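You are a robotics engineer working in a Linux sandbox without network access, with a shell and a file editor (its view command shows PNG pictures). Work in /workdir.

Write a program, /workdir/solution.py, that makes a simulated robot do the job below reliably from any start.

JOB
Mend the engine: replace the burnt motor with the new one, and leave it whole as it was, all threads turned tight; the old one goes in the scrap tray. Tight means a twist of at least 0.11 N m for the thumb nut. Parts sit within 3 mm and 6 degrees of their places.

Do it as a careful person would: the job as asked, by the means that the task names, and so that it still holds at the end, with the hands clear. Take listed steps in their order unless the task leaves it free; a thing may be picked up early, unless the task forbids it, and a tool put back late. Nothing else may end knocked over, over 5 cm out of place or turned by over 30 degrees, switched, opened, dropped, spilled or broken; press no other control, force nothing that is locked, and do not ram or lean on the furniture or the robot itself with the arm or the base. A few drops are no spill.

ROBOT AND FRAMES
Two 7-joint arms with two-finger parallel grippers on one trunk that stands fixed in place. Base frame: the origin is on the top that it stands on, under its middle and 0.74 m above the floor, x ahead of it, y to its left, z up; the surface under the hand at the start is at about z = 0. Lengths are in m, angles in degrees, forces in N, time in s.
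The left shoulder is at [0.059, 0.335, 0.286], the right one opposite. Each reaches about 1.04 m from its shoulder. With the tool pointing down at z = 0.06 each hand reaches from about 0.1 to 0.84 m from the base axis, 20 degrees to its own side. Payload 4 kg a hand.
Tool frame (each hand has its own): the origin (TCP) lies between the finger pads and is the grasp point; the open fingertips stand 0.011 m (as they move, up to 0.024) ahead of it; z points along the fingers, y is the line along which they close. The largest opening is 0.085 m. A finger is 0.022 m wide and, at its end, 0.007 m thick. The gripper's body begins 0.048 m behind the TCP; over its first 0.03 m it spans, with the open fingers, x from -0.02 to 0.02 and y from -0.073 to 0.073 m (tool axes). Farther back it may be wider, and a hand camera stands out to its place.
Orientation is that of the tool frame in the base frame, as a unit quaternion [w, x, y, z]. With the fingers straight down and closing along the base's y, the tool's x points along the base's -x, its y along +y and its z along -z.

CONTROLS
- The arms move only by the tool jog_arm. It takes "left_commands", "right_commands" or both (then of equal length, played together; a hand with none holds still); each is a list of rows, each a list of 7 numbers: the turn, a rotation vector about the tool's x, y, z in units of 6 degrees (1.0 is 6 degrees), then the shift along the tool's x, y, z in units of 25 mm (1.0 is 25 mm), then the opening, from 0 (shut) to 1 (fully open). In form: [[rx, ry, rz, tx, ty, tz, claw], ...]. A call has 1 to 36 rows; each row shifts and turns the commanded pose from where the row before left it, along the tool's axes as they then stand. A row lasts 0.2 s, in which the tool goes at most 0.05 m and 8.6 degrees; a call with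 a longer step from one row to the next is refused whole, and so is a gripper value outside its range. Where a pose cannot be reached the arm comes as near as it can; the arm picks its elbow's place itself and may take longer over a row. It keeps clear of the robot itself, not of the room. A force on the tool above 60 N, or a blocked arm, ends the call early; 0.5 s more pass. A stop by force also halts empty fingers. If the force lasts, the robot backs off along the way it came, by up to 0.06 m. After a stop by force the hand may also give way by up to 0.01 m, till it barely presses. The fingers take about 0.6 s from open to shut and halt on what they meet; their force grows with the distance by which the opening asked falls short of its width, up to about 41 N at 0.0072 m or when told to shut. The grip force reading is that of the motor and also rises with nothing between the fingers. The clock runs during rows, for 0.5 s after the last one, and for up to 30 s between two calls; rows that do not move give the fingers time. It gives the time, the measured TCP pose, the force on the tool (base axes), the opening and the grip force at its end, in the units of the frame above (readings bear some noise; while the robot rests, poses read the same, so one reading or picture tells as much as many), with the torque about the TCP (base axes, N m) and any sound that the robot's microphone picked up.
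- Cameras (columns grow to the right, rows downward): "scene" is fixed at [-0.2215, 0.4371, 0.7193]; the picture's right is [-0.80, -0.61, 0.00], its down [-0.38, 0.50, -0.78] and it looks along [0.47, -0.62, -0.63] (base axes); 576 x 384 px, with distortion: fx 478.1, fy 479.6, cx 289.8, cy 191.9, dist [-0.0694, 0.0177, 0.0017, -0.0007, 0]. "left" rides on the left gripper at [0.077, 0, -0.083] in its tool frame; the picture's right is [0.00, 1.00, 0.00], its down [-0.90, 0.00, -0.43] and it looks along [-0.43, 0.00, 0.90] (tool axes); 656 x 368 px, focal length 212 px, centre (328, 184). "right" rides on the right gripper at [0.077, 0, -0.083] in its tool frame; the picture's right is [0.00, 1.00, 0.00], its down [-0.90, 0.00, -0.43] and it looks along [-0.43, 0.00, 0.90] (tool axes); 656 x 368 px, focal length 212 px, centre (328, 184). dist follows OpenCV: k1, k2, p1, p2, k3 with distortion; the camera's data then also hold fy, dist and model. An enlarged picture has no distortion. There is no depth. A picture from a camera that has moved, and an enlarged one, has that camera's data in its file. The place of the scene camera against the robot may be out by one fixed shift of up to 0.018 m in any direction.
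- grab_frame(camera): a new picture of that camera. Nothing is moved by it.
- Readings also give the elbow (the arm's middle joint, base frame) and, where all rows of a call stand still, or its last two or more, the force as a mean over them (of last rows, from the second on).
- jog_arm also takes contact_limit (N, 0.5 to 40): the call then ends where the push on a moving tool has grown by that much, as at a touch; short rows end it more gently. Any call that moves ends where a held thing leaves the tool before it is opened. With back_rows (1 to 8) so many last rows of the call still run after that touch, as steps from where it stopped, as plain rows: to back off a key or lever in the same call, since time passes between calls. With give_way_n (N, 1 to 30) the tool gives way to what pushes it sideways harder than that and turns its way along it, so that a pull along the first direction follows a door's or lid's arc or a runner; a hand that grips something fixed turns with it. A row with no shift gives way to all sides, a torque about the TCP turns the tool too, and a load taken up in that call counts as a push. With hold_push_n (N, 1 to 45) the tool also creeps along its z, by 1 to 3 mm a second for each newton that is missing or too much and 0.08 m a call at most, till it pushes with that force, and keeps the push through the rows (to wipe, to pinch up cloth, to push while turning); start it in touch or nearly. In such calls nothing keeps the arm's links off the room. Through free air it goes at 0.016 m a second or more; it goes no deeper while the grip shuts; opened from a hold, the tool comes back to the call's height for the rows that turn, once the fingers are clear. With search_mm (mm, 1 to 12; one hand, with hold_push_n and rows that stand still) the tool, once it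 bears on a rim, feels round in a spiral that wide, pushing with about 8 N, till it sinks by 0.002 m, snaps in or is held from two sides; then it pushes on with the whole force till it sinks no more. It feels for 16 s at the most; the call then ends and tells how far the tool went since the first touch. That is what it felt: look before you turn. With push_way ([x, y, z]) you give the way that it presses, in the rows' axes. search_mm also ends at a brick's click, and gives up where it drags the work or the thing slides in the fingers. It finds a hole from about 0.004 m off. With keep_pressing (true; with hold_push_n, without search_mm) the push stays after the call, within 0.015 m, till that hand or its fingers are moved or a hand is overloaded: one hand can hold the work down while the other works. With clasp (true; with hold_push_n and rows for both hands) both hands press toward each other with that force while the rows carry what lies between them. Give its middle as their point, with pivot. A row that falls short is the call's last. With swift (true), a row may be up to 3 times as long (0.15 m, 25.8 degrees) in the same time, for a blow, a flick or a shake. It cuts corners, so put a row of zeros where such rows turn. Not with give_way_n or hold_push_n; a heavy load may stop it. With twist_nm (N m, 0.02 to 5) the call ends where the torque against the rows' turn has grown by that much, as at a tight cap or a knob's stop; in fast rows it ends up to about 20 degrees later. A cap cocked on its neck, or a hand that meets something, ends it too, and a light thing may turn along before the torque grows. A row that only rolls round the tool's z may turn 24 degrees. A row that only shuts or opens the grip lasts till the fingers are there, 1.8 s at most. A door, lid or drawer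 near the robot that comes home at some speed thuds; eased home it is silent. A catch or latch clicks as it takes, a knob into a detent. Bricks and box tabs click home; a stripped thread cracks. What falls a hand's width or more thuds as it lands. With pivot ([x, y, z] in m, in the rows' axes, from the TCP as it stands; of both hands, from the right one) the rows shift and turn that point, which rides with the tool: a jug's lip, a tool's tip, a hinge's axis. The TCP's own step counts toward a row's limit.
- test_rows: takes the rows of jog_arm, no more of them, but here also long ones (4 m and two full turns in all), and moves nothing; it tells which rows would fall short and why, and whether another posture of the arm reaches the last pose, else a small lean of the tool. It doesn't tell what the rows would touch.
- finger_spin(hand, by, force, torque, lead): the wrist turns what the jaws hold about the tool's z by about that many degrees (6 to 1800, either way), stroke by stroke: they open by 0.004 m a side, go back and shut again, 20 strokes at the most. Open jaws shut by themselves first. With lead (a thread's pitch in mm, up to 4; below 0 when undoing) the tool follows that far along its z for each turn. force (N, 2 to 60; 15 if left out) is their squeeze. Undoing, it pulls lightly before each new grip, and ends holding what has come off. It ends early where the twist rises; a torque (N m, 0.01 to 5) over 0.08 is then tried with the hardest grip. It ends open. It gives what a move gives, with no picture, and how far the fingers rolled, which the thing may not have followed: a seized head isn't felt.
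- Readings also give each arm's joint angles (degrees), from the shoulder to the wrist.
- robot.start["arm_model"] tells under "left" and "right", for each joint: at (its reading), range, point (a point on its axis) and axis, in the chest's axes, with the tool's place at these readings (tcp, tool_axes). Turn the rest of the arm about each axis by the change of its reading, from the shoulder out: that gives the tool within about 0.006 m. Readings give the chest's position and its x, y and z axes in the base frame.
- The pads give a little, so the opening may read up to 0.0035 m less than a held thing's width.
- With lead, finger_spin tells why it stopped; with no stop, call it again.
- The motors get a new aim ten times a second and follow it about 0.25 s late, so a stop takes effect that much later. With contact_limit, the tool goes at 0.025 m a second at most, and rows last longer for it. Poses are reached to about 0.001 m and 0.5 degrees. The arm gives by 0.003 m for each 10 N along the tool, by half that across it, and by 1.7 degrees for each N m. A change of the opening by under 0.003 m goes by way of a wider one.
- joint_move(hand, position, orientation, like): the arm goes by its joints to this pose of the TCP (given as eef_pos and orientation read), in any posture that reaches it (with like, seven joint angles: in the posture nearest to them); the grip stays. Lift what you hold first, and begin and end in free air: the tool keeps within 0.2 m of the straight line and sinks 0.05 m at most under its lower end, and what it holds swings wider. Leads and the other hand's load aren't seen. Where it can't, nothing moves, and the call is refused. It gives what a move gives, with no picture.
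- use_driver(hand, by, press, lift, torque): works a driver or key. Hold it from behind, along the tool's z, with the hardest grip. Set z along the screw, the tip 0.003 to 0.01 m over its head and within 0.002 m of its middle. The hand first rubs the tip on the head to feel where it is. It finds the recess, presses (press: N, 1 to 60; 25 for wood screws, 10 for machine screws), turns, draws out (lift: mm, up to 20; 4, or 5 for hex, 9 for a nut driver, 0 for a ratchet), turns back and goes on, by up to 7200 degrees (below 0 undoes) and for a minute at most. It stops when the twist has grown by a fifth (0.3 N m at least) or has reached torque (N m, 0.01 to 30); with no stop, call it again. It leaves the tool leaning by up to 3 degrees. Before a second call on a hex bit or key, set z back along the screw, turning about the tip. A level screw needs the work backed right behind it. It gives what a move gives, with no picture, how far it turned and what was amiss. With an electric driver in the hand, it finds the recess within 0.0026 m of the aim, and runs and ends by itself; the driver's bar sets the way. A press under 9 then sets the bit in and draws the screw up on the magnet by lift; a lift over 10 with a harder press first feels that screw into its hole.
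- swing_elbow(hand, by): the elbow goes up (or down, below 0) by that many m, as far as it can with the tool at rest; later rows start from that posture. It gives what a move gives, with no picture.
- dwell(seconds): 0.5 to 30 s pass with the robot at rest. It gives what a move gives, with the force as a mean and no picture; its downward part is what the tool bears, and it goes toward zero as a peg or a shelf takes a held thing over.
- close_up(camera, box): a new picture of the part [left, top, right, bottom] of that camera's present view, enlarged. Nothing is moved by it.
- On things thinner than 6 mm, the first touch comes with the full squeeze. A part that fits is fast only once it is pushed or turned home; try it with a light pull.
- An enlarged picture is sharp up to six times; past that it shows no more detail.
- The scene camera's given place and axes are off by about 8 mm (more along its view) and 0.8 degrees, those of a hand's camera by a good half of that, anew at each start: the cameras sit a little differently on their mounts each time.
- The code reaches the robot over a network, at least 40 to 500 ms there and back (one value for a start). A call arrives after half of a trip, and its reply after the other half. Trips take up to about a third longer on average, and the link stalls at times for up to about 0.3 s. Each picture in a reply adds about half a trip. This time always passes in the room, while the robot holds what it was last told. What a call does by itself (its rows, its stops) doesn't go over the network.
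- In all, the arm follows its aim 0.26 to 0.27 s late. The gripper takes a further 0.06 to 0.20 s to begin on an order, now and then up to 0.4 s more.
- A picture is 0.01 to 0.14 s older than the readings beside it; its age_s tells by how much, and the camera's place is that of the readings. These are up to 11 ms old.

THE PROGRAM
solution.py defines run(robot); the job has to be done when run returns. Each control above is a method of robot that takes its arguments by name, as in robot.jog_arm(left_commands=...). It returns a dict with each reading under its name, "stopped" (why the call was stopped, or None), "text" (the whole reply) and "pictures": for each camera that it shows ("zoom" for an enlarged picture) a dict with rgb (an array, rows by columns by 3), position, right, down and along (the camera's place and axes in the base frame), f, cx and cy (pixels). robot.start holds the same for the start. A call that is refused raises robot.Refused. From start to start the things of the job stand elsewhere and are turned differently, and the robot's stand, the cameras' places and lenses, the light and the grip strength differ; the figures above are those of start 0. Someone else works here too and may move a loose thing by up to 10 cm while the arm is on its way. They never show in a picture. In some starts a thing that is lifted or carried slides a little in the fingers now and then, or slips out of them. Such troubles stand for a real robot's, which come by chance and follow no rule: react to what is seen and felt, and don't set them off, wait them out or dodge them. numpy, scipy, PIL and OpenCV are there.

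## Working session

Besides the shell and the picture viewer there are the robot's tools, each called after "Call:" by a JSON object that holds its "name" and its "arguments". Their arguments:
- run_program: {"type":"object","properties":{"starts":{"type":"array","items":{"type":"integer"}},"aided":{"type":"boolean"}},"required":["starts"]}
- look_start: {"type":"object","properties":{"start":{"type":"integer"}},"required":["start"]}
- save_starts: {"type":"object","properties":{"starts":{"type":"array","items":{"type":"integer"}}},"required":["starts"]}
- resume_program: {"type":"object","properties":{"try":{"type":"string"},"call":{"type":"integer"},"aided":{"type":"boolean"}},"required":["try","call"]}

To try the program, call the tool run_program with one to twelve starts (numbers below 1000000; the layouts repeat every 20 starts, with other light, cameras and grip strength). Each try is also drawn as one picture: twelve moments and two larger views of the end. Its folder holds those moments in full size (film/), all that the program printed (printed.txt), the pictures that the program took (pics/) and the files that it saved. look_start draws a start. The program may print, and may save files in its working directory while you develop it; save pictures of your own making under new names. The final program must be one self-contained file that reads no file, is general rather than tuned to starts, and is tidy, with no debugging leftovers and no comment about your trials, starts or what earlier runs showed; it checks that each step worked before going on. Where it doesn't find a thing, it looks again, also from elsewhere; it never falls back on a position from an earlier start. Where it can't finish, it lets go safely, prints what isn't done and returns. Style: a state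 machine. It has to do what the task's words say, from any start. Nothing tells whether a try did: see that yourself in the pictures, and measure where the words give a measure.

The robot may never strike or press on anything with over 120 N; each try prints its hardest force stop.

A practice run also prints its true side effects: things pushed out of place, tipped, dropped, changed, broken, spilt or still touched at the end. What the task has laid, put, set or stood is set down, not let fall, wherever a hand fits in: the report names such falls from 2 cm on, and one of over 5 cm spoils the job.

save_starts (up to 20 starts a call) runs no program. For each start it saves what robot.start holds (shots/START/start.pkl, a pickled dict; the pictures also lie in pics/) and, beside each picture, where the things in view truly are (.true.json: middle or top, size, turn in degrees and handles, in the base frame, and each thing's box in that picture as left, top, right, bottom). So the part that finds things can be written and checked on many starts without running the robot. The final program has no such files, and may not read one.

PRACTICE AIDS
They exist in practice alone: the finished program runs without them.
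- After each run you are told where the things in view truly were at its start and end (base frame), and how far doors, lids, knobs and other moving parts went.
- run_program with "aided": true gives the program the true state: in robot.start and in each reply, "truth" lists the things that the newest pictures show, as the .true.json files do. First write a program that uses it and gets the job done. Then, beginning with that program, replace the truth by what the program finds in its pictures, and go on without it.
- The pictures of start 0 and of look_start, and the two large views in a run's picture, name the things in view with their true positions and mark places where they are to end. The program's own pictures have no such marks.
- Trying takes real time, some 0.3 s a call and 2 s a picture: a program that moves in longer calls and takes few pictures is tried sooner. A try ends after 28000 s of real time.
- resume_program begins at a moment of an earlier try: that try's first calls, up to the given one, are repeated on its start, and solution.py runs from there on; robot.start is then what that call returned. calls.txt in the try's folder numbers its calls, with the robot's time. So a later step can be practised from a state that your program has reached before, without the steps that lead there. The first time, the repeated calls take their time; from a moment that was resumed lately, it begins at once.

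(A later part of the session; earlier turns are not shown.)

View /workdir/dev/m1.png

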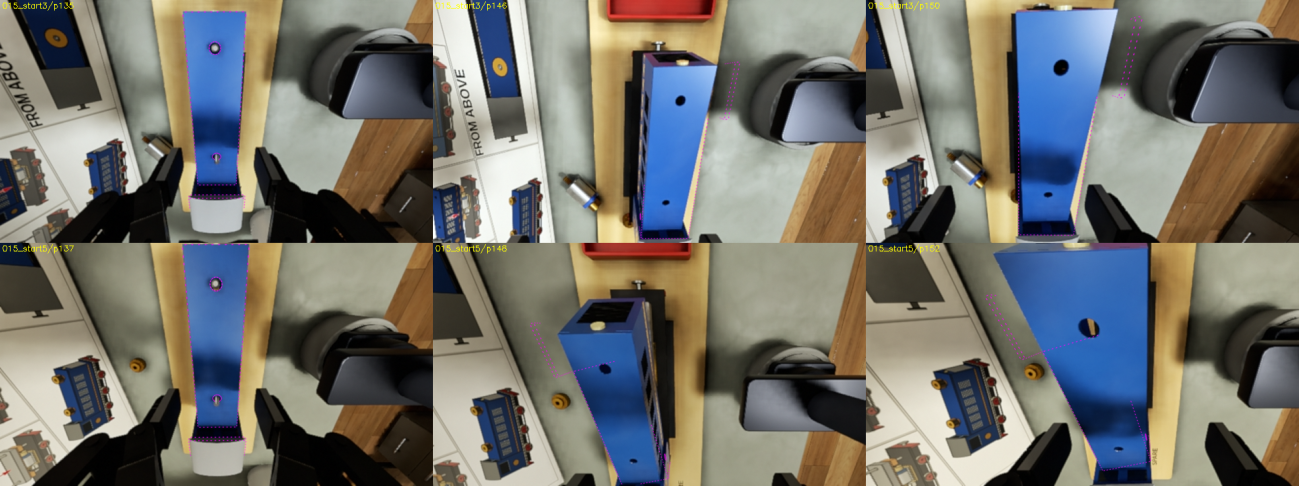

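```bash
cd /workdir; wc -l src/*; cat src/a_geometry.py src/b_shapes.py src/c_parts.py
```

```text
   86 src/a_geometry.py
  165 src/b_shapes.py
   85 src/c_parts.py
  277 src/d_vision.py
  155 src/e_hand.py
  262 src/f_bench.py
  227 src/g_sight.py
  425 src/h_job.py
 1682 total
"""Replaces the burnt motor of a model engine with the new one.

The left hand does the work and finds everything with its own camera, by
matching simple 3-D shapes of the parts to the pictures.  Lengths are in
metres and angles in degrees; a pose is a 4 x 4 matrix in the base frame.
"""
from collections import Counter, namedtuple
from contextlib import suppress
from enum import Enum, auto
from functools import lru_cache
from itertools import islice, product

import cv2
import numpy as np
from scipy.optimize import least_squares
from scipy.spatial import cKDTree
from scipy.spatial.transform import Rotation

UP = np.array([0.0, 0.0, 1.0])


class Trouble(Exception):
    """A step did not work out."""


# ---------------------------------------------------------------- geometry

def turn(vector):
    return Rotation.from_rotvec(np.radians(np.asarray(vector, float))).as_matrix()


def turn_of(matrix):
    return np.degrees(Rotation.from_matrix(matrix).as_rotvec())


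def frame(place=(0, 0, 0), axes=np.eye(3)):
    pose = np.eye(4)
    pose[:3, :3], pose[:3, 3] = axes, place
    return pose


def shift(x=0.0, y=0.0, z=0.0, yaw=0.0):
    return frame((x, y, z), turn((0, 0, yaw)))


def raised(pose, height):
    return shift(z=height) @ pose


def twist(step):
    return frame(step[:3], turn(step[3:]))


def inverse(pose):
    return frame(-pose[:3, :3].T @ pose[:3, 3], pose[:3, :3].T)


def carry(pose, points):
    return np.asarray(points, float) @ pose[:3, :3].T + pose[:3, 3]


def heading(pose):
    return np.degrees(np.arctan2(pose[1, 0], pose[0, 0]))


def tilt(pose):
    return np.degrees(np.arccos(np.clip(pose[2, 2], -1, 1)))


def wrap(angle):
    return (angle + 180) % 360 - 180


def apart(a, b):
    """The distance and the angle between two poses."""
    step = inverse(a) @ b
    return np.linalg.norm(step[:3, 3]), np.linalg.norm(turn_of(step[:3, :3]))


def count_near(pose, poses, distance):
    return sum(apart(pose, other)[0] < distance and apart(pose, other)[1] < 8 for other in poses)


def unit(vectors):
    return vectors / np.maximum(np.linalg.norm(vectors, axis=-1, keepdims=True), 1e-12)


# ------------------------------------------------------------------ shapes

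def ring(radius, x=0.0, y=0.0, corners=20):
    angles = np.arange(corners) * 2 * np.pi / corners
    return np.c_[x + radius * np.cos(angles), y + radius * np.sin(angles)]


def oblong(x0, x1, y0, y1, radius=0.0):
    if not radius:
        return np.array([[x1, y1], [x0, y1], [x0, y0], [x1, y0]], float)
    centres = oblong(x0 + radius, x1 - radius, y0 + radius, y1 - radius)
    angles = np.radians(np.arange(4)[:, None] * 90 + np.arange(0, 91, 22.5))
    arcs = centres[:, None] + radius * np.stack([np.cos(angles), np.sin(angles)], -1)
    return arcs.reshape(-1, 2)


ALONG_X = frame(axes=np.array([[0, 0, 1], [1, 0, 0], [0, 1, 0]], float))


class Solid:
    """A convex outline (mm), drawn out from low to high along the z of its frame."""

    def __init__(self, outline, low, high, colour=None, axes=np.eye(4), holes=(), weight=1.0):
        self.outline = np.asarray(outline, float) / 1000
        self.low, self.high = low / 1000, high / 1000
        self.holes = [np.asarray(hole, float) / 1000 for hole in holes]
        self.colour, self.axes, self.weight = colour, axes, weight
        along = unit(np.roll(self.outline, -1, 0) - self.outline)
        self.sides = np.c_[along[:, 1], -along[:, 0], np.zeros(len(along))]
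        normals = np.vstack([self.sides, UP, -UP])
        offsets = np.r_[(self.sides[:, :2] * self.outline).sum(1), self.high, -self.low]
        self.normals = normals @ axes[:3, :3].T
        self.offsets = offsets + self.normals @ axes[:3, 3]

    def gap(self, points):
        """How far the points lie outside; below zero inside."""
        return (points @ self.normals.T - self.offsets).max(-1)

    def hides(self, points, eye):
        """Whether the solid stands between each point and the eye."""
        depth = points @ self.normals.T - self.offsets + 0.0004
        rate = (eye - points) @ self.normals.T
        at = -depth / np.where(abs(rate) < 1e-12, 1e-12, rate)
        enters = np.where(rate < -1e-12, at, 0).max(1)
        leaves = np.where(rate >= -1e-12, at, 1).min(1)
        return np.maximum(enters, 0) < np.minimum(leaves, 1)

    def wire(self, step):
        """Points on the corners and along the edges."""
        rim = np.vstack([np.linspace(a, b, 1 + int(np.linalg.norm(b - a) / step), endpoint=False)
                         for a, b in zip(self.outline, np.roll(self.outline, -1, 0))])
        levels = np.linspace(self.low, self.high, 2 + int((self.high - self.low) / step))
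        corners = self.outline[::1 + len(self.outline) // 9]
        return carry(self.axes, [(*point, z) for z in levels[[0, -1]] for point in rim]
                     + [(*point, z) for z in levels[1:-1] for point in corners])

    def edges(self, step):
        """Rows of: point, direction, the two faces' normals, outline only, weight."""
        rows = []

        def line(a, b, first, second, soft=False, weight=1.0):
            length = np.linalg.norm(b - a)
            count = max(1, round(length / step))
            for k in range(count):
                rows.append([*(a + (b - a) * (k + 0.5) / count), *unit(b - a), *first, *second,
                             soft, weight * self.weight * min(1.0, 2 * length / count / step)])

        for k, corner in enumerate(self.outline):
            following = self.outline[(k + 1) % len(self.outline)]
            for level, face in ((self.high, UP), (self.low, -UP)):
                line(np.r_[corner, level], np.r_[following, level], face, self.sides[k])
            line(np.r_[corner, self.low], np.r_[corner, self.high], self.sides[k - 1],
                 self.sides[k], self.sides[k - 1] @ self.sides[k] > 0.7)
        for hole in self.holes:
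            for a, b in zip(hole, np.roll(hole, -1, 0)):
                for level, face in ((self.high, UP), (self.low, -UP)):
                    line(np.r_[a, level], np.r_[b, level], face, face, weight=1.5)
        return self.placed(np.array(rows), 4)

    def faces(self, step):
        """Rows of: point, normal."""
        rows = []
        least, most = self.outline.min(0), self.outline.max(0)
        grid = [np.linspace(a, b, 2 * max(2, round((b - a) / step)) + 1)[1::2]
                for a, b in zip([*least, self.low], [*most, self.high])]
        for point in ((x, y) for x in grid[0] for y in grid[1]):
            inside = (self.sides[:, :2] * (point - self.outline)).sum(1).max() < -0.0008
            if inside and not any(np.all(abs(point - h.mean(0)) < np.ptp(h, axis=0) / 2 + 0.001)
                                  for h in self.holes):
                rows += [[*point, self.high, *UP], [*point, self.low, *-UP]]
        loop = np.vstack([self.outline, self.outline[:1]])
        way = np.r_[0, np.cumsum(np.linalg.norm(np.diff(loop, axis=0), axis=1))]
        for at in np.arange(step / 2, way[-1], step):
            point = [np.interp(at, way, loop[:, k]) for k in (0, 1)]
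            rows += [[*point, z, *self.sides[np.searchsorted(way, at) - 1]] for z in grid[2]]
        return self.placed(np.array(rows), 2)

    def placed(self, rows, triples):
        for k in range(0, 3 * triples, 3):
            rows[:, k:k + 3] = rows[:, k:k + 3] @ self.axes[:3, :3].T
        rows[:, :3] += self.axes[:3, 3]
        return rows


def box(x0, x1, y0, y1, z0, z1, colour=None, radius=0.0, **more):
    return Solid(oblong(x0, x1, y0, y1, radius), z0, z1, colour, **more)


class Shape:
    """Solids that make up a thing, with points on its edges and on its coloured faces."""

    def __init__(self, *solids, step=0.003):
        self.solids = solids
        edges = [self.outer(s, s.edges(step)) for s in solids if s.weight]
        self.edges = np.vstack(edges) if edges else np.zeros((0, 14))
        faces = [(s.colour, self.outer(s, s.faces(1.6 * step))) for s in solids if s.colour]
        self.faces = np.vstack([rows for _, rows in faces]) if faces else np.zeros((0, 6))
        self.colours = np.array([colour for colour, rows in faces for _ in rows])
        self.points = np.vstack([solid.wire(0.012) for solid in solids])
        self.centre = (self.points.min(0) + self.points.max(0)) / 2
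        self.radius = np.linalg.norm(self.points - self.centre, axis=1).max()

    def outer(self, solid, rows):
        """The rows whose points are not buried in another solid."""
        keep = np.ones(len(rows), bool)
        for other in self.solids:
            if other is not solid:
                keep &= other.gap(rows[:, :3]) > -0.0002
        return rows[keep]

    def gap(self, pose, points):
        local = carry(inverse(pose), points)
        return np.min([solid.gap(local) for solid in self.solids], 0)

    def top(self, pose, places):
        """The height of the shape's upper side over each place, or zero."""
        heights = np.zeros(len(places))
        for solid in self.solids:
            normals = solid.normals @ pose[:3, :3].T
            rest = solid.offsets + normals @ pose[:3, 3] - places[:, :2] @ normals[:, :2].T
            upward = normals[:, 2] > 0.05
            height = (rest[:, upward] / normals[upward, 2]).min(1)
            inside = (height[:, None] * normals[:, 2] <= rest + 1e-6).all(1)
            heights = np.maximum(heights, height * inside)
        return heights

    def lowest(self, pose):
        return (self.points @ pose[2, :3]).min() + pose[2, 3]

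    def hides(self, pose, points, eye):
        back = inverse(pose)
        local, eye = carry(back, points), carry(back, eye)
        return np.any([solid.hides(local, eye) for solid in self.solids], 0)



def gap_between(shape, pose, others):
    """The least gap between a shape and some (shape, pose) pairs, up to 3 cm."""
    points, least = carry(pose, shape.points), 0.03
    for other, place in others:
        theirs = carry(place, other.points)
        if max((points.min(0) - theirs.max(0)).max(), (theirs.min(0) - points.max(0)).max()) < least:
            least = min(least, other.gap(place, points).min(), shape.gap(pose, theirs).min())
    return least

# The engine's frame lies on the table midway between the two studs, with x toward
# the engine's front.  A part's frame lies in the middle of its foot.
STUD = 48
STUD_TIP = 0.115
NUT_TOPS = np.array([[-STUD, 0, 122], [STUD, 0, 122]]) / 1000


def stud_holes(radius):
    return [ring(radius, x, corners=14) for x in (-STUD, STUD)]


def nut_solids(x=0, z=0):
    return (Solid(ring(10.9, x), z + 6, z + 16, 'brass', holes=[ring(3, x, corners=12)]),
            Solid(ring(6, x, corners=12), z, z + 6, weight=0))


def stud_solids():
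    return [Solid(ring(radius, x, corners=12), low, high, weight=weight) for x in (-STUD, STUD)
            for radius, low, high, weight in ((2.5, 43, 113.5, 2), (1.7, 113.5, 115, 1))]


def motor_shape(can, band, wheel):
    outline = oblong(-12, 12, 4, 26, 6.5)
    return Shape(box(-20, 20, -12, 12, 0, 3.5, can, weight=0.5),
                 Solid(outline, -19, 14, can, ALONG_X),
                 Solid(outline, 14, 19, band, ALONG_X),
                 Solid(ring(9, 0, 15), 21, 31, wheel, ALONG_X),
                 Solid(ring(4, 0, 15, 12), -33, -21, 'brown', ALONG_X, weight=0.5), step=0.002)


NUT = Shape(*nut_solids(), step=0.002)
NEW_MOTOR = motor_shape('grey', 'blue', 'brass')
BURNT_MOTOR = motor_shape('dark', 'dark', 'dark')
CLAMP = Shape(box(-56, 56, -12, 12, 10, 15, 'orange', 2, holes=stud_holes(3.25)),
              box(-56, -39, -12, 12, 0, 10, weight=0.3), box(39, 56, -12, 12, 0, 10, weight=0.3))
BALLAST = Shape(box(-58, 58, -17, 17, 0, 12, 'grey', 2, holes=stud_holes(3.25)))
CIRCUIT = Shape(box(-56, 56, -15, 15, 7, 9, 'green', 2, holes=stud_holes(3.25)),
                box(-9, 9, -9, 9, 9, 12, weight=0.5), box(-32, -18, -5, 5, 9, 11, weight=0.5),
                box(18, 32, -5, 5, 9, 11, weight=0.5), box(-54, 54, -12, 12, 0, 7, weight=0))
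BODY = Shape(box(-86, 69.5, -21, 21, 0, 63, 'blue', holes=stud_holes(4.25)),
             box(-135, -86, -26, 26, 0, 77, weight=0),
             box(-136, -85, -28, 28, 77, 81, 'grey', weight=0.4), step=0.004)
NUT_PAIR = Shape(*nut_solids(-STUD, 106), *nut_solids(STUD, 106),
                 box(-86, 69.5, -21, 21, 60, 106, 'blue', weight=0), step=0.002)
ENGINE = Shape(*NUT_PAIR.solids[:4], box(-86, 69.5, -21, 21, 43, 106, 'blue'),
               box(-136, -85, -28, 28, 120, 124, 'grey'), step=0.004)
CHASSIS = Shape(box(-136.5, 73.5, -28, 28, 40, 43, 'dark'), box(-145, 82, -24, 24, 9, 40, weight=0),
                box(-24, 24, -16, 16, 43, 45.5, holes=[oblong(-20.5, 20.5, -12.5, 12.5)]), *stud_solids())
TRAY = Shape(box(-42, 42, -51, 51, 0, 4, 'red', weight=0.3),
             box(-45, -42, -54, 54, 0, 20), box(42, 45, -54, 54, 0, 20),
             box(-45, 45, -54, -51, 0, 20), box(-45, 45, 51, 54, 0, 20), step=0.005)
SERVICE_BOARD = Shape(box(-266, 204, -75, 75, 0, 9, 'wood', 3),
                      box(-113, 51, -38, 38, 9, 21, weight=0), step=0.008)
LEAFLET = Shape(Solid([[-96, 0], [96, 0], [96, 265], [92, 265]], -210, 210, axes=ALONG_X, weight=0),
                box(-210, 210, 0, 325, 0, 1, 'grey', axes=twist([0, -0.096, 0, 54.6, 0, 0])), step=0.012)
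WALL = Shape(box(-700, 700, 540, 600, 0, 500, weight=0))
ROBOT_FOOT = Shape(Solid(ring(48), 0, 90, weight=0), box(-90, 52, -30, 30, 70, 120, weight=0),
                   box(-120, 25, -20, 20, 105, 500, weight=0),
                   Solid(ring(52, 60, 330), 0, 330, weight=0), Solid(ring(52, 60, -330), 0, 330, weight=0))


def fingertip(opening):
    """How far the fingertips stand ahead of the tool's origin."""
    return np.sqrt(0.0575 ** 2 - (opening / 2 - 0.0057) ** 2) - 0.033


def gripper(opening):
    """The hand's shape in the tool frame."""
    return gripper_shape(round(1000 * np.clip(opening, 0, 0.085)))


@lru_cache(None)
def gripper_shape(opening):
    half, end = opening / 2, 1000 * fingertip(opening / 1000)
    links = np.array([[half + 7, end - 12], [half, end - 38], [12, -60], [40, -66],
                      [half / 2 + 52, -48], [half + 15, end - 15]])
    return Shape(box(-11, 11, half, half + 7.5, end - 38, end, weight=0),
                 box(-11, 11, -half - 7.5, -half, end - 38, end, weight=0),
                 Solid(links, -17, 17, axes=ALONG_X, weight=0),
                 Solid(links[::-1] * (-1, 1), -17, 17, axes=ALONG_X, weight=0),
                 box(-30, 30, -43, 43, -90, -50, weight=0), Solid(ring(46, corners=12), -330, -90, weight=0))


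CAMERA_HOUSINGS = Shape(box(30, 100, -24, 24, -130, -70, weight=0), box(30, 80, -48, 48, -195, -150, weight=0))
```

```bash
cd /workdir; cat src/d_vision.py src/e_hand.py
```

```text
# ------------------------------------------------------------------ vision

SURE, LIKELY = 0.36, 0.15      # marks from which a match is believed, or worth a closer look
HUES = {'blue': (200, 245, 0.45), 'green': (105, 170, 0.3), 'orange': (15, 45, 0.6),
        'brass': (22, 66, 0.5), 'brown': (5, 42, 0.5), 'red': (-18, 12, 0.5),
        'wood': (28, 58, 0.25)}


class Picture:
    """One picture, the pose of its camera, and the things that may block its view."""

    def __init__(self, data, mount=np.eye(4), blockers=()):
        self.rgb = np.ascontiguousarray(data['rgb'])
        self.given = frame(data['position'], np.c_[data['right'], data['down'], data['along']])
        self.pose = self.given @ mount
        self.focal, self.centre = data['f'], np.array([data['cx'], data['cy']]) - 0.5
        self.size = np.array(self.rgb.shape[1::-1])
        self.own_blockers = self.blockers = list(blockers)
        self.maps = {}

    @property
    def eye(self):
        return self.pose[:3, 3]

    def project(self, points):
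        local = (points - self.eye) @ self.pose[:3, :3]
        return self.centre + self.focal * local[..., :2] / np.maximum(local[..., 2:], 1e-3)

    def shows(self, pixels):
        return np.all((pixels > 2) & (pixels < self.size - 3), -1)

    def clear(self, points):
        """Whether each point is in the picture with nothing known in front of it."""
        seen = self.shows(self.project(points))
        for shape, pose in self.blockers:
            seen &= ~shape.hides(pose, points, self.eye)
        return seen

    def on_level(self, pixels, z):
        rays = np.c_[(pixels - self.centre) / self.focal, np.ones(len(pixels))] @ self.pose[:3, :3].T
        return self.eye + rays * ((z - self.eye[2]) / np.minimum(rays[:, 2], -1e-3))[:, None]

    def pixels_per_metre(self, point):
        return self.focal / max((point - self.eye) @ self.pose[:3, 2], 0.03)

    @staticmethod
    def sample(image, pixels):
        flat = pixels.reshape(-1, 2).astype(np.float32)
        padded = np.resize(flat, (-(-max(len(flat), 1) // 1024), 1024, 2)) if len(flat) else \
            np.zeros((1, 1, 2), np.float32)
        values = cv2.remap(image, padded, None, cv2.INTER_LINEAR)
        return values.reshape(-1, *image.shape[2:])[:len(flat)].reshape(*pixels.shape[:-1], *image.shape[2:])

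    def slopes(self, blur):
        """Products of the colour slopes, scaled so that a sharp step gives its height squared."""
        blur = round(1.4 ** round(np.log(max(blur, 0.9)) / np.log(1.4)), 2)
        if blur not in self.maps:
            smooth = cv2.GaussianBlur(np.log(self.rgb.astype(np.float32) + 20), (0, 0), blur)
            scale = np.hypot(blur, 0.8) * 2.5 / 8
            dx = cv2.Sobel(smooth, cv2.CV_32F, 1, 0, scale=scale)
            dy = cv2.Sobel(smooth, cv2.CV_32F, 0, 1, scale=scale)
            self.maps[blur] = np.dstack([(dx * dx).mean(2), (dx * dy).mean(2), (dy * dy).mean(2)])
        return self.maps[blur]

    def steps(self, pixels, across, blur):
        """The squared colour steps across and along lines through the pixels."""
        xx, xy, yy = np.moveaxis(self.sample(self.slopes(blur), pixels), -1, 0)
        nx, ny = across[..., 0], across[..., 1]
        over = xx * nx * nx + 2 * xy * nx * ny + yy * ny * ny
        return over, xx + yy - over

    def edginess(self, pixels, across, blur):
        over, along = self.steps(pixels, across, blur)
        return (over - along) / (over + along + 0.015)

    def likeness(self, colour):
        """How much each pixel looks like the colour, from 0 to 1."""
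        if colour not in self.maps:
            smooth = cv2.GaussianBlur(self.rgb.astype(np.float32) / 255, (0, 0), 1.0)
            hue, saturation, value = cv2.split(cv2.cvtColor(smooth, cv2.COLOR_RGB2HSV))
            saturation = saturation * value / (value + 0.015)
            if colour == 'grey':
                like = np.clip((0.42 - saturation) / 0.12, 0, 1) * np.clip((value - 0.07) / 0.05, 0, 1)
            elif colour == 'dark':
                like = np.clip((0.45 - value) / 0.15, 0, 1)
            else:
                low, high, least = HUES[colour]
                inside = (high - low) / 2 - abs(wrap(hue - (low + high) / 2))
                like = np.clip(inside / 6 + 1, 0, 1) * np.clip((saturation - least) / 0.12 + 1, 0, 1)
            if colour == 'brass':
                like = np.maximum(like, 0.65 * np.clip((value - 0.72) / 0.1, 0, 1))  # it glares
            self.maps[colour] = like.astype(np.float32)
        return self.maps[colour]


def facing(edges, eye):
    """Which edges face an eye (or each of many) that is given in the shape's frame."""
    sight = eye[..., None, :] - edges[:, :3]
    first, second = (sight * edges[:, 6:9]).sum(-1) > 0, (sight * edges[:, 9:12]).sum(-1) > 0
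    return np.where(edges[:, 12] > 0, first ^ second, first | second)


def seen_edges(shape, pose, picture):
    edges = shape.edges[facing(shape.edges, carry(inverse(pose), picture.eye))]
    points = carry(pose, edges[:, :3])
    return edges[picture.clear(points) & ~shape.hides(pose, points, picture.eye)]


def drawn(picture, points, directions):
    """Pixels of points on lines, the lines' normals there, and how little they are foreshortened."""
    pixels = picture.project(points)
    along = picture.project(points + 0.0005 * directions) - pixels
    full = np.linalg.norm(np.cross(unit(points - picture.eye), directions), axis=-1)
    return pixels, unit(along)[..., ::-1] * (1, -1), full


def match(shape, pose, pictures):
    """How well the edges and the colours of a shape at a pose agree with the pictures, 0 to 1."""
    marks = []
    for picture in pictures:
        edges = seen_edges(shape, pose, picture)
        if len(edges) < 12:
            continue
        pixels, across, full = drawn(picture, carry(pose, edges[:, :3]), edges[:, 3:6] @ pose[:3, :3].T)
        blur = 0.0003 * picture.pixels_per_metre(pose[:3, 3])
        edge = np.average(picture.edginess(pixels, across, blur), weights=edges[:, 13] * full + 1e-9)
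        marks.append(max(edge, 0) * (0.2 + 0.8 * colour_match(shape, pose, picture)))
    return float(np.mean(marks)) if marks else 0.0


def colour_match(shape, pose, picture):
    points = carry(pose, shape.faces[:, :3])
    square = (unit(picture.eye - points) * (shape.faces[:, 3:] @ pose[:3, :3].T)).sum(1)
    seen = (square > 0.3) & picture.clear(points) & ~shape.hides(pose, points, picture.eye)
    marks = [picture.sample(picture.likeness(colour),
                            picture.project(points[seen & (shape.colours == colour)])).mean()
             for colour in set(shape.colours[seen])]
    return float(np.mean(marks)) if marks else 0.5


def refine(shape, pose, pictures, freedom, reach=0.003, pivot=None):
    """Moves a shape's edges onto those of the pictures.

    freedom is the doubt about the pose: three lengths in mm and three angles, along the
    base's axes about the shape's middle, or else in the frame of the pivot.
    """
    pivot = frame(carry(pose, shape.centre)) if pivot is None else pivot
    doubt = np.r_[np.array(freedom[:3]) / 1000, freedom[3:]]
    moved = np.zeros(6)
    for width in np.geomspace(reach, 0.00035, 2 + int(2.5 * np.log(reach / 0.00035))):
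        rates, offsets, strengths, weights, spreads = [], [], [], [], []
        for picture in pictures:
            edges = seen_edges(shape, pose, picture)
            if not len(edges):
                continue
            points = carry(pose, edges[:, :3])
            pixels, across, full = drawn(picture, points, edges[:, 3:6] @ pose[:3, :3].T)
            scale = picture.pixels_per_metre(points.mean(0))
            spread = max(width * scale, 0.9)
            push = np.stack([((picture.project(points + 1e-4 * axis) - pixels) * across).sum(1) / 1e-4
                             for axis in pivot[:3, :3].T], 1)
            ladder = np.linspace(-2.5, 2.5, 25) * spread
            over, along = picture.steps(pixels[:, None] + ladder[:, None] * across[:, None],
                                        across[:, None], spread / 3.5)
            size = np.sqrt(np.maximum(over, 0))
            before, at, after = size[:, :-2], size[:, 1:-1], size[:, 2:]
            peak = (at >= before) & (at > after)
            rest = 0.5 * (before - after) / np.minimum(before - 2 * at + after, -1e-9)
            strength = np.clip((over - along) / (over + along + 0.03), 0, 1)[:, 1:-1] * peak
            rates.append(np.c_[push, np.radians(np.cross(carry(inverse(pivot), points), push))] / spread)
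            offsets.append((ladder[1:-1] + rest * peak * (ladder[1] - ladder[0])) / spread)
            strengths.append(strength ** 2)
            weights.append(edges[:, 13] * full)
        if not rates:
            break
        rates, offsets, strengths = np.vstack(rates), np.vstack(offsets), np.vstack(strengths)
        weights, step = np.concatenate(weights), np.zeros(6)
        for _ in range(8):
            pull = strengths * np.exp(-0.5 * (offsets - (rates @ step)[:, None]) ** 2)
            pull *= (weights / (pull.sum(1) + 0.15))[:, None]
            normal = 0.3 * (rates.T * pull.sum(1)) @ rates + np.diag(doubt ** -2.0)
            step = np.linalg.solve(normal, 0.3 * rates.T @ (pull * offsets).sum(1) - moved / doubt ** 2)
        pose, moved = pivot @ twist(step) @ inverse(pivot) @ pose, moved + step
    return pose


def rough_marks(shape, poses, picture, blur):
    """A quick, blurred match of many poses to one picture."""
    edges = shape.edges[np.random.default_rng(0).permutation(len(shape.edges))]
    middle = carry(inverse(poses[len(poses) // 2]), picture.eye)
    top = poses[0][2, :3]
    edges = edges[np.where(edges[:, 12] > 0, facing(edges, middle),
                           np.maximum(edges[:, 6:9] @ top, edges[:, 9:12] @ top) > 0.5)]
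    edges = edges[~shape.hides(np.eye(4), edges[:, :3], top)][:70]
    faces = np.flatnonzero(shape.faces[:, 3:] @ top > 0.5)
    faces = faces[~shape.hides(np.eye(4), shape.faces[faces, :3], top)]
    pixel_blur = blur * picture.pixels_per_metre(poses[:, :3, 3].mean(0))
    marks = []
    for some in np.array_split(poses, 1 + len(poses) // 4000):
        axes, places = some[:, :3, :3].transpose(0, 2, 1), some[:, None, :3, 3]
        pixels, across, _ = drawn(picture, edges[:, :3] @ axes + places, edges[:, 3:6] @ axes)
        edge = picture.edginess(pixels, across, pixel_blur) @ edges[:, 13] / edges[:, 13].sum()
        colours = []
        for colour in sorted(set(shape.colours[faces])):
            points = shape.faces[faces[shape.colours[faces] == colour], :3]
            points = points[::1 + len(points) // 14]
            colours.append(picture.sample(picture.likeness(colour),
                                          picture.project(points @ axes + places)).mean(1))
        marks.append((np.maximum(edge, 0) + 0.1) * (0.1 + (np.prod(colours, 0) if colours else 1)))
    return np.concatenate(marks)


def best_of(shape, guesses, pictures, freedom, blur=0.002, keep=3, pivot=None):
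    """Refines the most likely of many guessed poses; gives (mark, pose) pairs, the best first.

    guesses is a list of arrays of poses; those of one array have the same side up.
    """
    found = []
    for poses in (poses for poses in guesses if len(poses)):
        marks = sum(rough_marks(shape, poses, picture, blur) for picture in pictures)
        for _ in range(keep):
            k = marks.argmax()
            if marks[k] <= 0:
                break
            found.append((marks[k], poses[k]))
            near = np.linalg.norm(poses[:, :3, 3] - poses[k, :3, 3], axis=1) < 3 * blur
            alike = (poses[:, :3, :3] * poses[k, :3, :3]).sum((1, 2)) > 2.9
            marks = np.where(near & alike, 0, marks)
    found.sort(key=lambda pair: -pair[0])
    poses = [refine(shape, pose, pictures, freedom, 1.2 * blur, pivot) for _, pose in found[:3 * keep]]
    return sorted(((match(shape, pose, pictures), pose) for pose in poses), key=lambda pair: -pair[0])


def lattice(places, yaws, rest=np.eye(4)):
    """The poses of a thing that lies as in rest, at every one of the places and yaws."""
    poses = np.tile(np.array([shift(yaw=yaw) @ rest for yaw in yaws]), (len(places), 1, 1))
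    poses[:, :3, 3] += np.repeat(places, len(yaws), 0)
    return poses


def disc(centre, radius, step):
    line = np.arange(-int(radius / step), int(radius / step) + 1) * step
    offsets = np.stack(np.meshgrid(line, line, [0.0]), -1).reshape(-1, 3)
    return np.asarray(centre, float) + offsets[np.linalg.norm(offsets, axis=1) <= radius]


def around(pose, radius, swing=0):
    """Poses that lie beside a pose and are turned a little against it."""
    return lattice(disc(pose[:3, 3], radius, 0.003), np.arange(-swing, swing + 1, 4), frame(axes=pose[:3, :3]))


def sight_nuts(picture, engine):
    """The pixels of both nuts' tops in a picture of the whole engine, or None."""
    guesses = [around(raised(engine, z), 0.021, 4) for z in np.arange(-0.018, 0.019, 0.006)]
    mark, pose = best_of(NUT_PAIR, guesses, [picture], (10, 10, 10, 1, 1, 3), keep=2)[0]
    return picture.project(carry(pose, NUT_TOPS)) if mark >= SURE else None


def calibrate(views, engine):
    """How the camera sits on its mount and where the engine stands, from (picture, nuts' tops) pairs."""
    def misses(values):
        tops = carry(shift(values[6], values[7], 0, values[8]), NUT_TOPS)
        errors = []
        for picture, pixels in views:
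            picture.pose = picture.given @ twist(values[:6])
            errors += list((picture.project(tops) - pixels).ravel() / picture.focal / 0.001)
        return np.r_[errors, values[:3] / (0.005, 0.005, 0.01), values[3:6] / 0.7]

    while len(views) >= 4:
        best = least_squares(misses, np.r_[np.zeros(6), engine[:2, 3], heading(engine)],
                             x_scale=[1e-3] * 3 + [0.3] * 3 + [1e-3] * 2 + [0.3]).x
        errors = np.sqrt((misses(best)[:-6].reshape(-1, 4) ** 2).mean(1))
        if errors.max() < 3:
            return twist(best[:6]), shift(best[6], best[7], 0, best[8])
        views = [view for k, view in enumerate(views) if k != errors.argmax()]
    raise Trouble('the thumb nuts are not seen well enough')


# -------------------------------------------------------------------- hand

WIDEST = 0.085
PITCH = 0.0008
DOWN = np.diag([1.0, -1.0, -1.0])


def pointing(place, yaw, lean=(0, 0)):
    """A tool pose: fingers down with the camera's side toward yaw, then leant over."""
    return frame(place, turn([*lean, 0]) @ turn([0, 0, yaw]) @ DOWN)


def stance(pose, near):
    """A tool pose as place, yaw and lean, with the yaw counted to lie closest to near."""
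    axis = np.cross(-UP, pose[:3, 2])
    lean = unit(axis) * np.degrees(np.arctan2(np.linalg.norm(axis), -pose[2, 2]))
    yaw = heading(turn(-lean) @ pose[:3, :3])
    return np.r_[pose[:3, 3], near + wrap(yaw - near), lean[:2]]


class Hand:
    """One arm and its gripper."""

    def __init__(self, robot, side):
        self.robot, self.side = robot, side
        self.sign = 1 if side == 'left' else -1
        self.shoulder = np.array([0.06, 0.33 * self.sign, 0.286])
        self.read(robot.start)
        self.width = min(self.opening, WIDEST)

    def read(self, reply):
        w, x, y, z = reply[self.side + '_orientation']
        self.pose = frame(reply[self.side + '_eef_pos'], Rotation.from_quat([x, y, z, w]).as_matrix())
        self.opening = reply[self.side + '_opening']
        self.joints = reply[self.side + '_joint angles']
        self.yaw = stance(self.pose, self.bearing(self.pose) - self.sign * self.joints[6])[3]
        return reply

    def to_wrist(self, pose):
        return carry(pose, (0, 0, -0.31)) - self.shoulder

    def bearing(self, pose):
        """The yaw at which the wrist is in the middle of its range."""
        x, y, _ = self.to_wrist(pose)
        return np.degrees(np.arctan2(y, x))

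    def wound(self, pose):
        return abs(wrap(stance(pose, 0)[3] - self.bearing(pose)))

    def in_range(self, pose):
        return 0.255 < np.linalg.norm(self.to_wrist(pose)) < 0.715

    def course(self, goals, step=0.035, rate=7.5):
        """The poses, one for each row, that lead from here through the goals."""
        poses, here = [], stance(self.pose, self.yaw)
        for goal in goals:
            there = stance(goal, here[3])
            if abs(there[3] - self.bearing(goal)) > 183:
                there = stance(goal, self.bearing(goal))
            way = there - here
            count = max(np.linalg.norm(way[:3]) / step, (abs(way[3]) + np.hypot(*way[4:])) / rate)
            stops = np.linspace(here, there, 2 + int(count - 1e-6))[1:]
            poses += [pointing(stop[:3], stop[3], stop[4:]) for stop in stops]
            here = there
        return poses

    def row(self, rotation=(0, 0, 0), move=(0, 0, 0)):
        return [*(float(v) / 6 for v in rotation), *(float(v) / 0.025 for v in move),
                float(np.clip(self.width / WIDEST, 0, 1))]

    def rows(self, poses):
        steps = [inverse(a) @ b for a, b in zip([self.pose, *poses], poses)]
        return [self.row(turn_of(step[:3, :3]), step[:3, 3]) for step in steps]

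    def call(self, control, **arguments):
        try:
            return getattr(self.robot, control)(**arguments)
        except self.robot.Refused as refusal:
            raise Trouble(f'{control} was refused: {refusal}') from None

    def play(self, rows, **options):
        """Runs rows; gives the reason if they were stopped."""
        return self.read(self.call('jog_arm', **{self.side + '_commands': rows}, **options))['stopped']

    def go(self, *goals, step=0.035, **options):
        """Moves through the goals; gives the reason if the move was stopped."""
        while goals:
            poses = self.course(goals, step * 1.001, 7.51)
            stopped = self.play(self.rows(poses[:36]), **options)
            if stopped:
                return stopped
            goals = poses[36:]
        return None

    def reach(self, *goals, **options):
        """Moves through the goals and makes sure of having come to the last."""
        for _ in range(2):
            stopped = self.go(*goals, **options)
            distance, angle = apart(self.pose, goals[-1])
            if distance < 0.003 and angle < 1.5:
                return
            if stopped or distance > 0.03:
                break
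            goals = goals[-1:]
        raise Trouble(f'the hand did not get there ({stopped or "out of reach"})')

    def settle(self, goal, within=0.0007):
        for _ in range(4):
            distance, angle = apart(self.pose, goal)
            if distance < within and angle < 0.7:
                return
            self.go(goal)

    def can_reach(self, *goals):
        rows = self.rows(self.course(goals, 0.08, 20))
        return 'every row is in reach' in self.call('test_rows', **{self.side + '_commands': rows})['text']

    def contorted(self):
        """Whether the upper arm has got twisted round, which narrows the shoulder's range."""
        return abs(self.joints[2]) > 110

    def untwisting_pose(self):
        """A pose at which the upper arm stands upright, so that it can twist with the tool at rest."""
        bearing = self.bearing(self.pose)
        place = self.shoulder + turn((0, 0, bearing))[:, 0] * 0.29
        return pointing((*place[:2], 0.28), bearing)

    def untwist(self):
        x, y, z, w = Rotation.from_matrix(self.pose[:3, :3]).as_quat()
        self.read(self.call('joint_move', hand=self.side, position=self.pose[:3, 3].tolist(),
                            orientation=[w, x, y, z], like=[-self.bearing(self.pose), 2, 0, 110, 0, 68, 0]))

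    def grip(self, width):
        self.width = min(width, WIDEST)
        self.play([self.row()])

    def roll(self, angle, rate, lead=0.0, **options):
        """Rolls about the tool's z, following a thread; gives the angle that it went."""
        count = 1 + int(abs(angle) / rate - 1e-6)
        before = self.yaw
        self.play([self.row((0, 0, angle / count), (0, 0, lead * angle / 360 / count))] * count, **options)
        return abs(self.yaw - before)

    def feel_in(self):
        """Presses lightly and feels round for the place where the load sinks in."""
        self.play([self.row()] * 2, hold_push_n=8, search_mm=3)

    def tighten(self, torque):
        """Turns what lies between the fingers till it takes the torque; tells whether it did."""
        reply = self.read(self.call('finger_spin', hand=self.side, by=120, force=20, torque=torque,
                                    lead=1000 * PITCH))
        self.width = min(self.opening, WIDEST)
        return 'rose to the torque' in reply['text']
```

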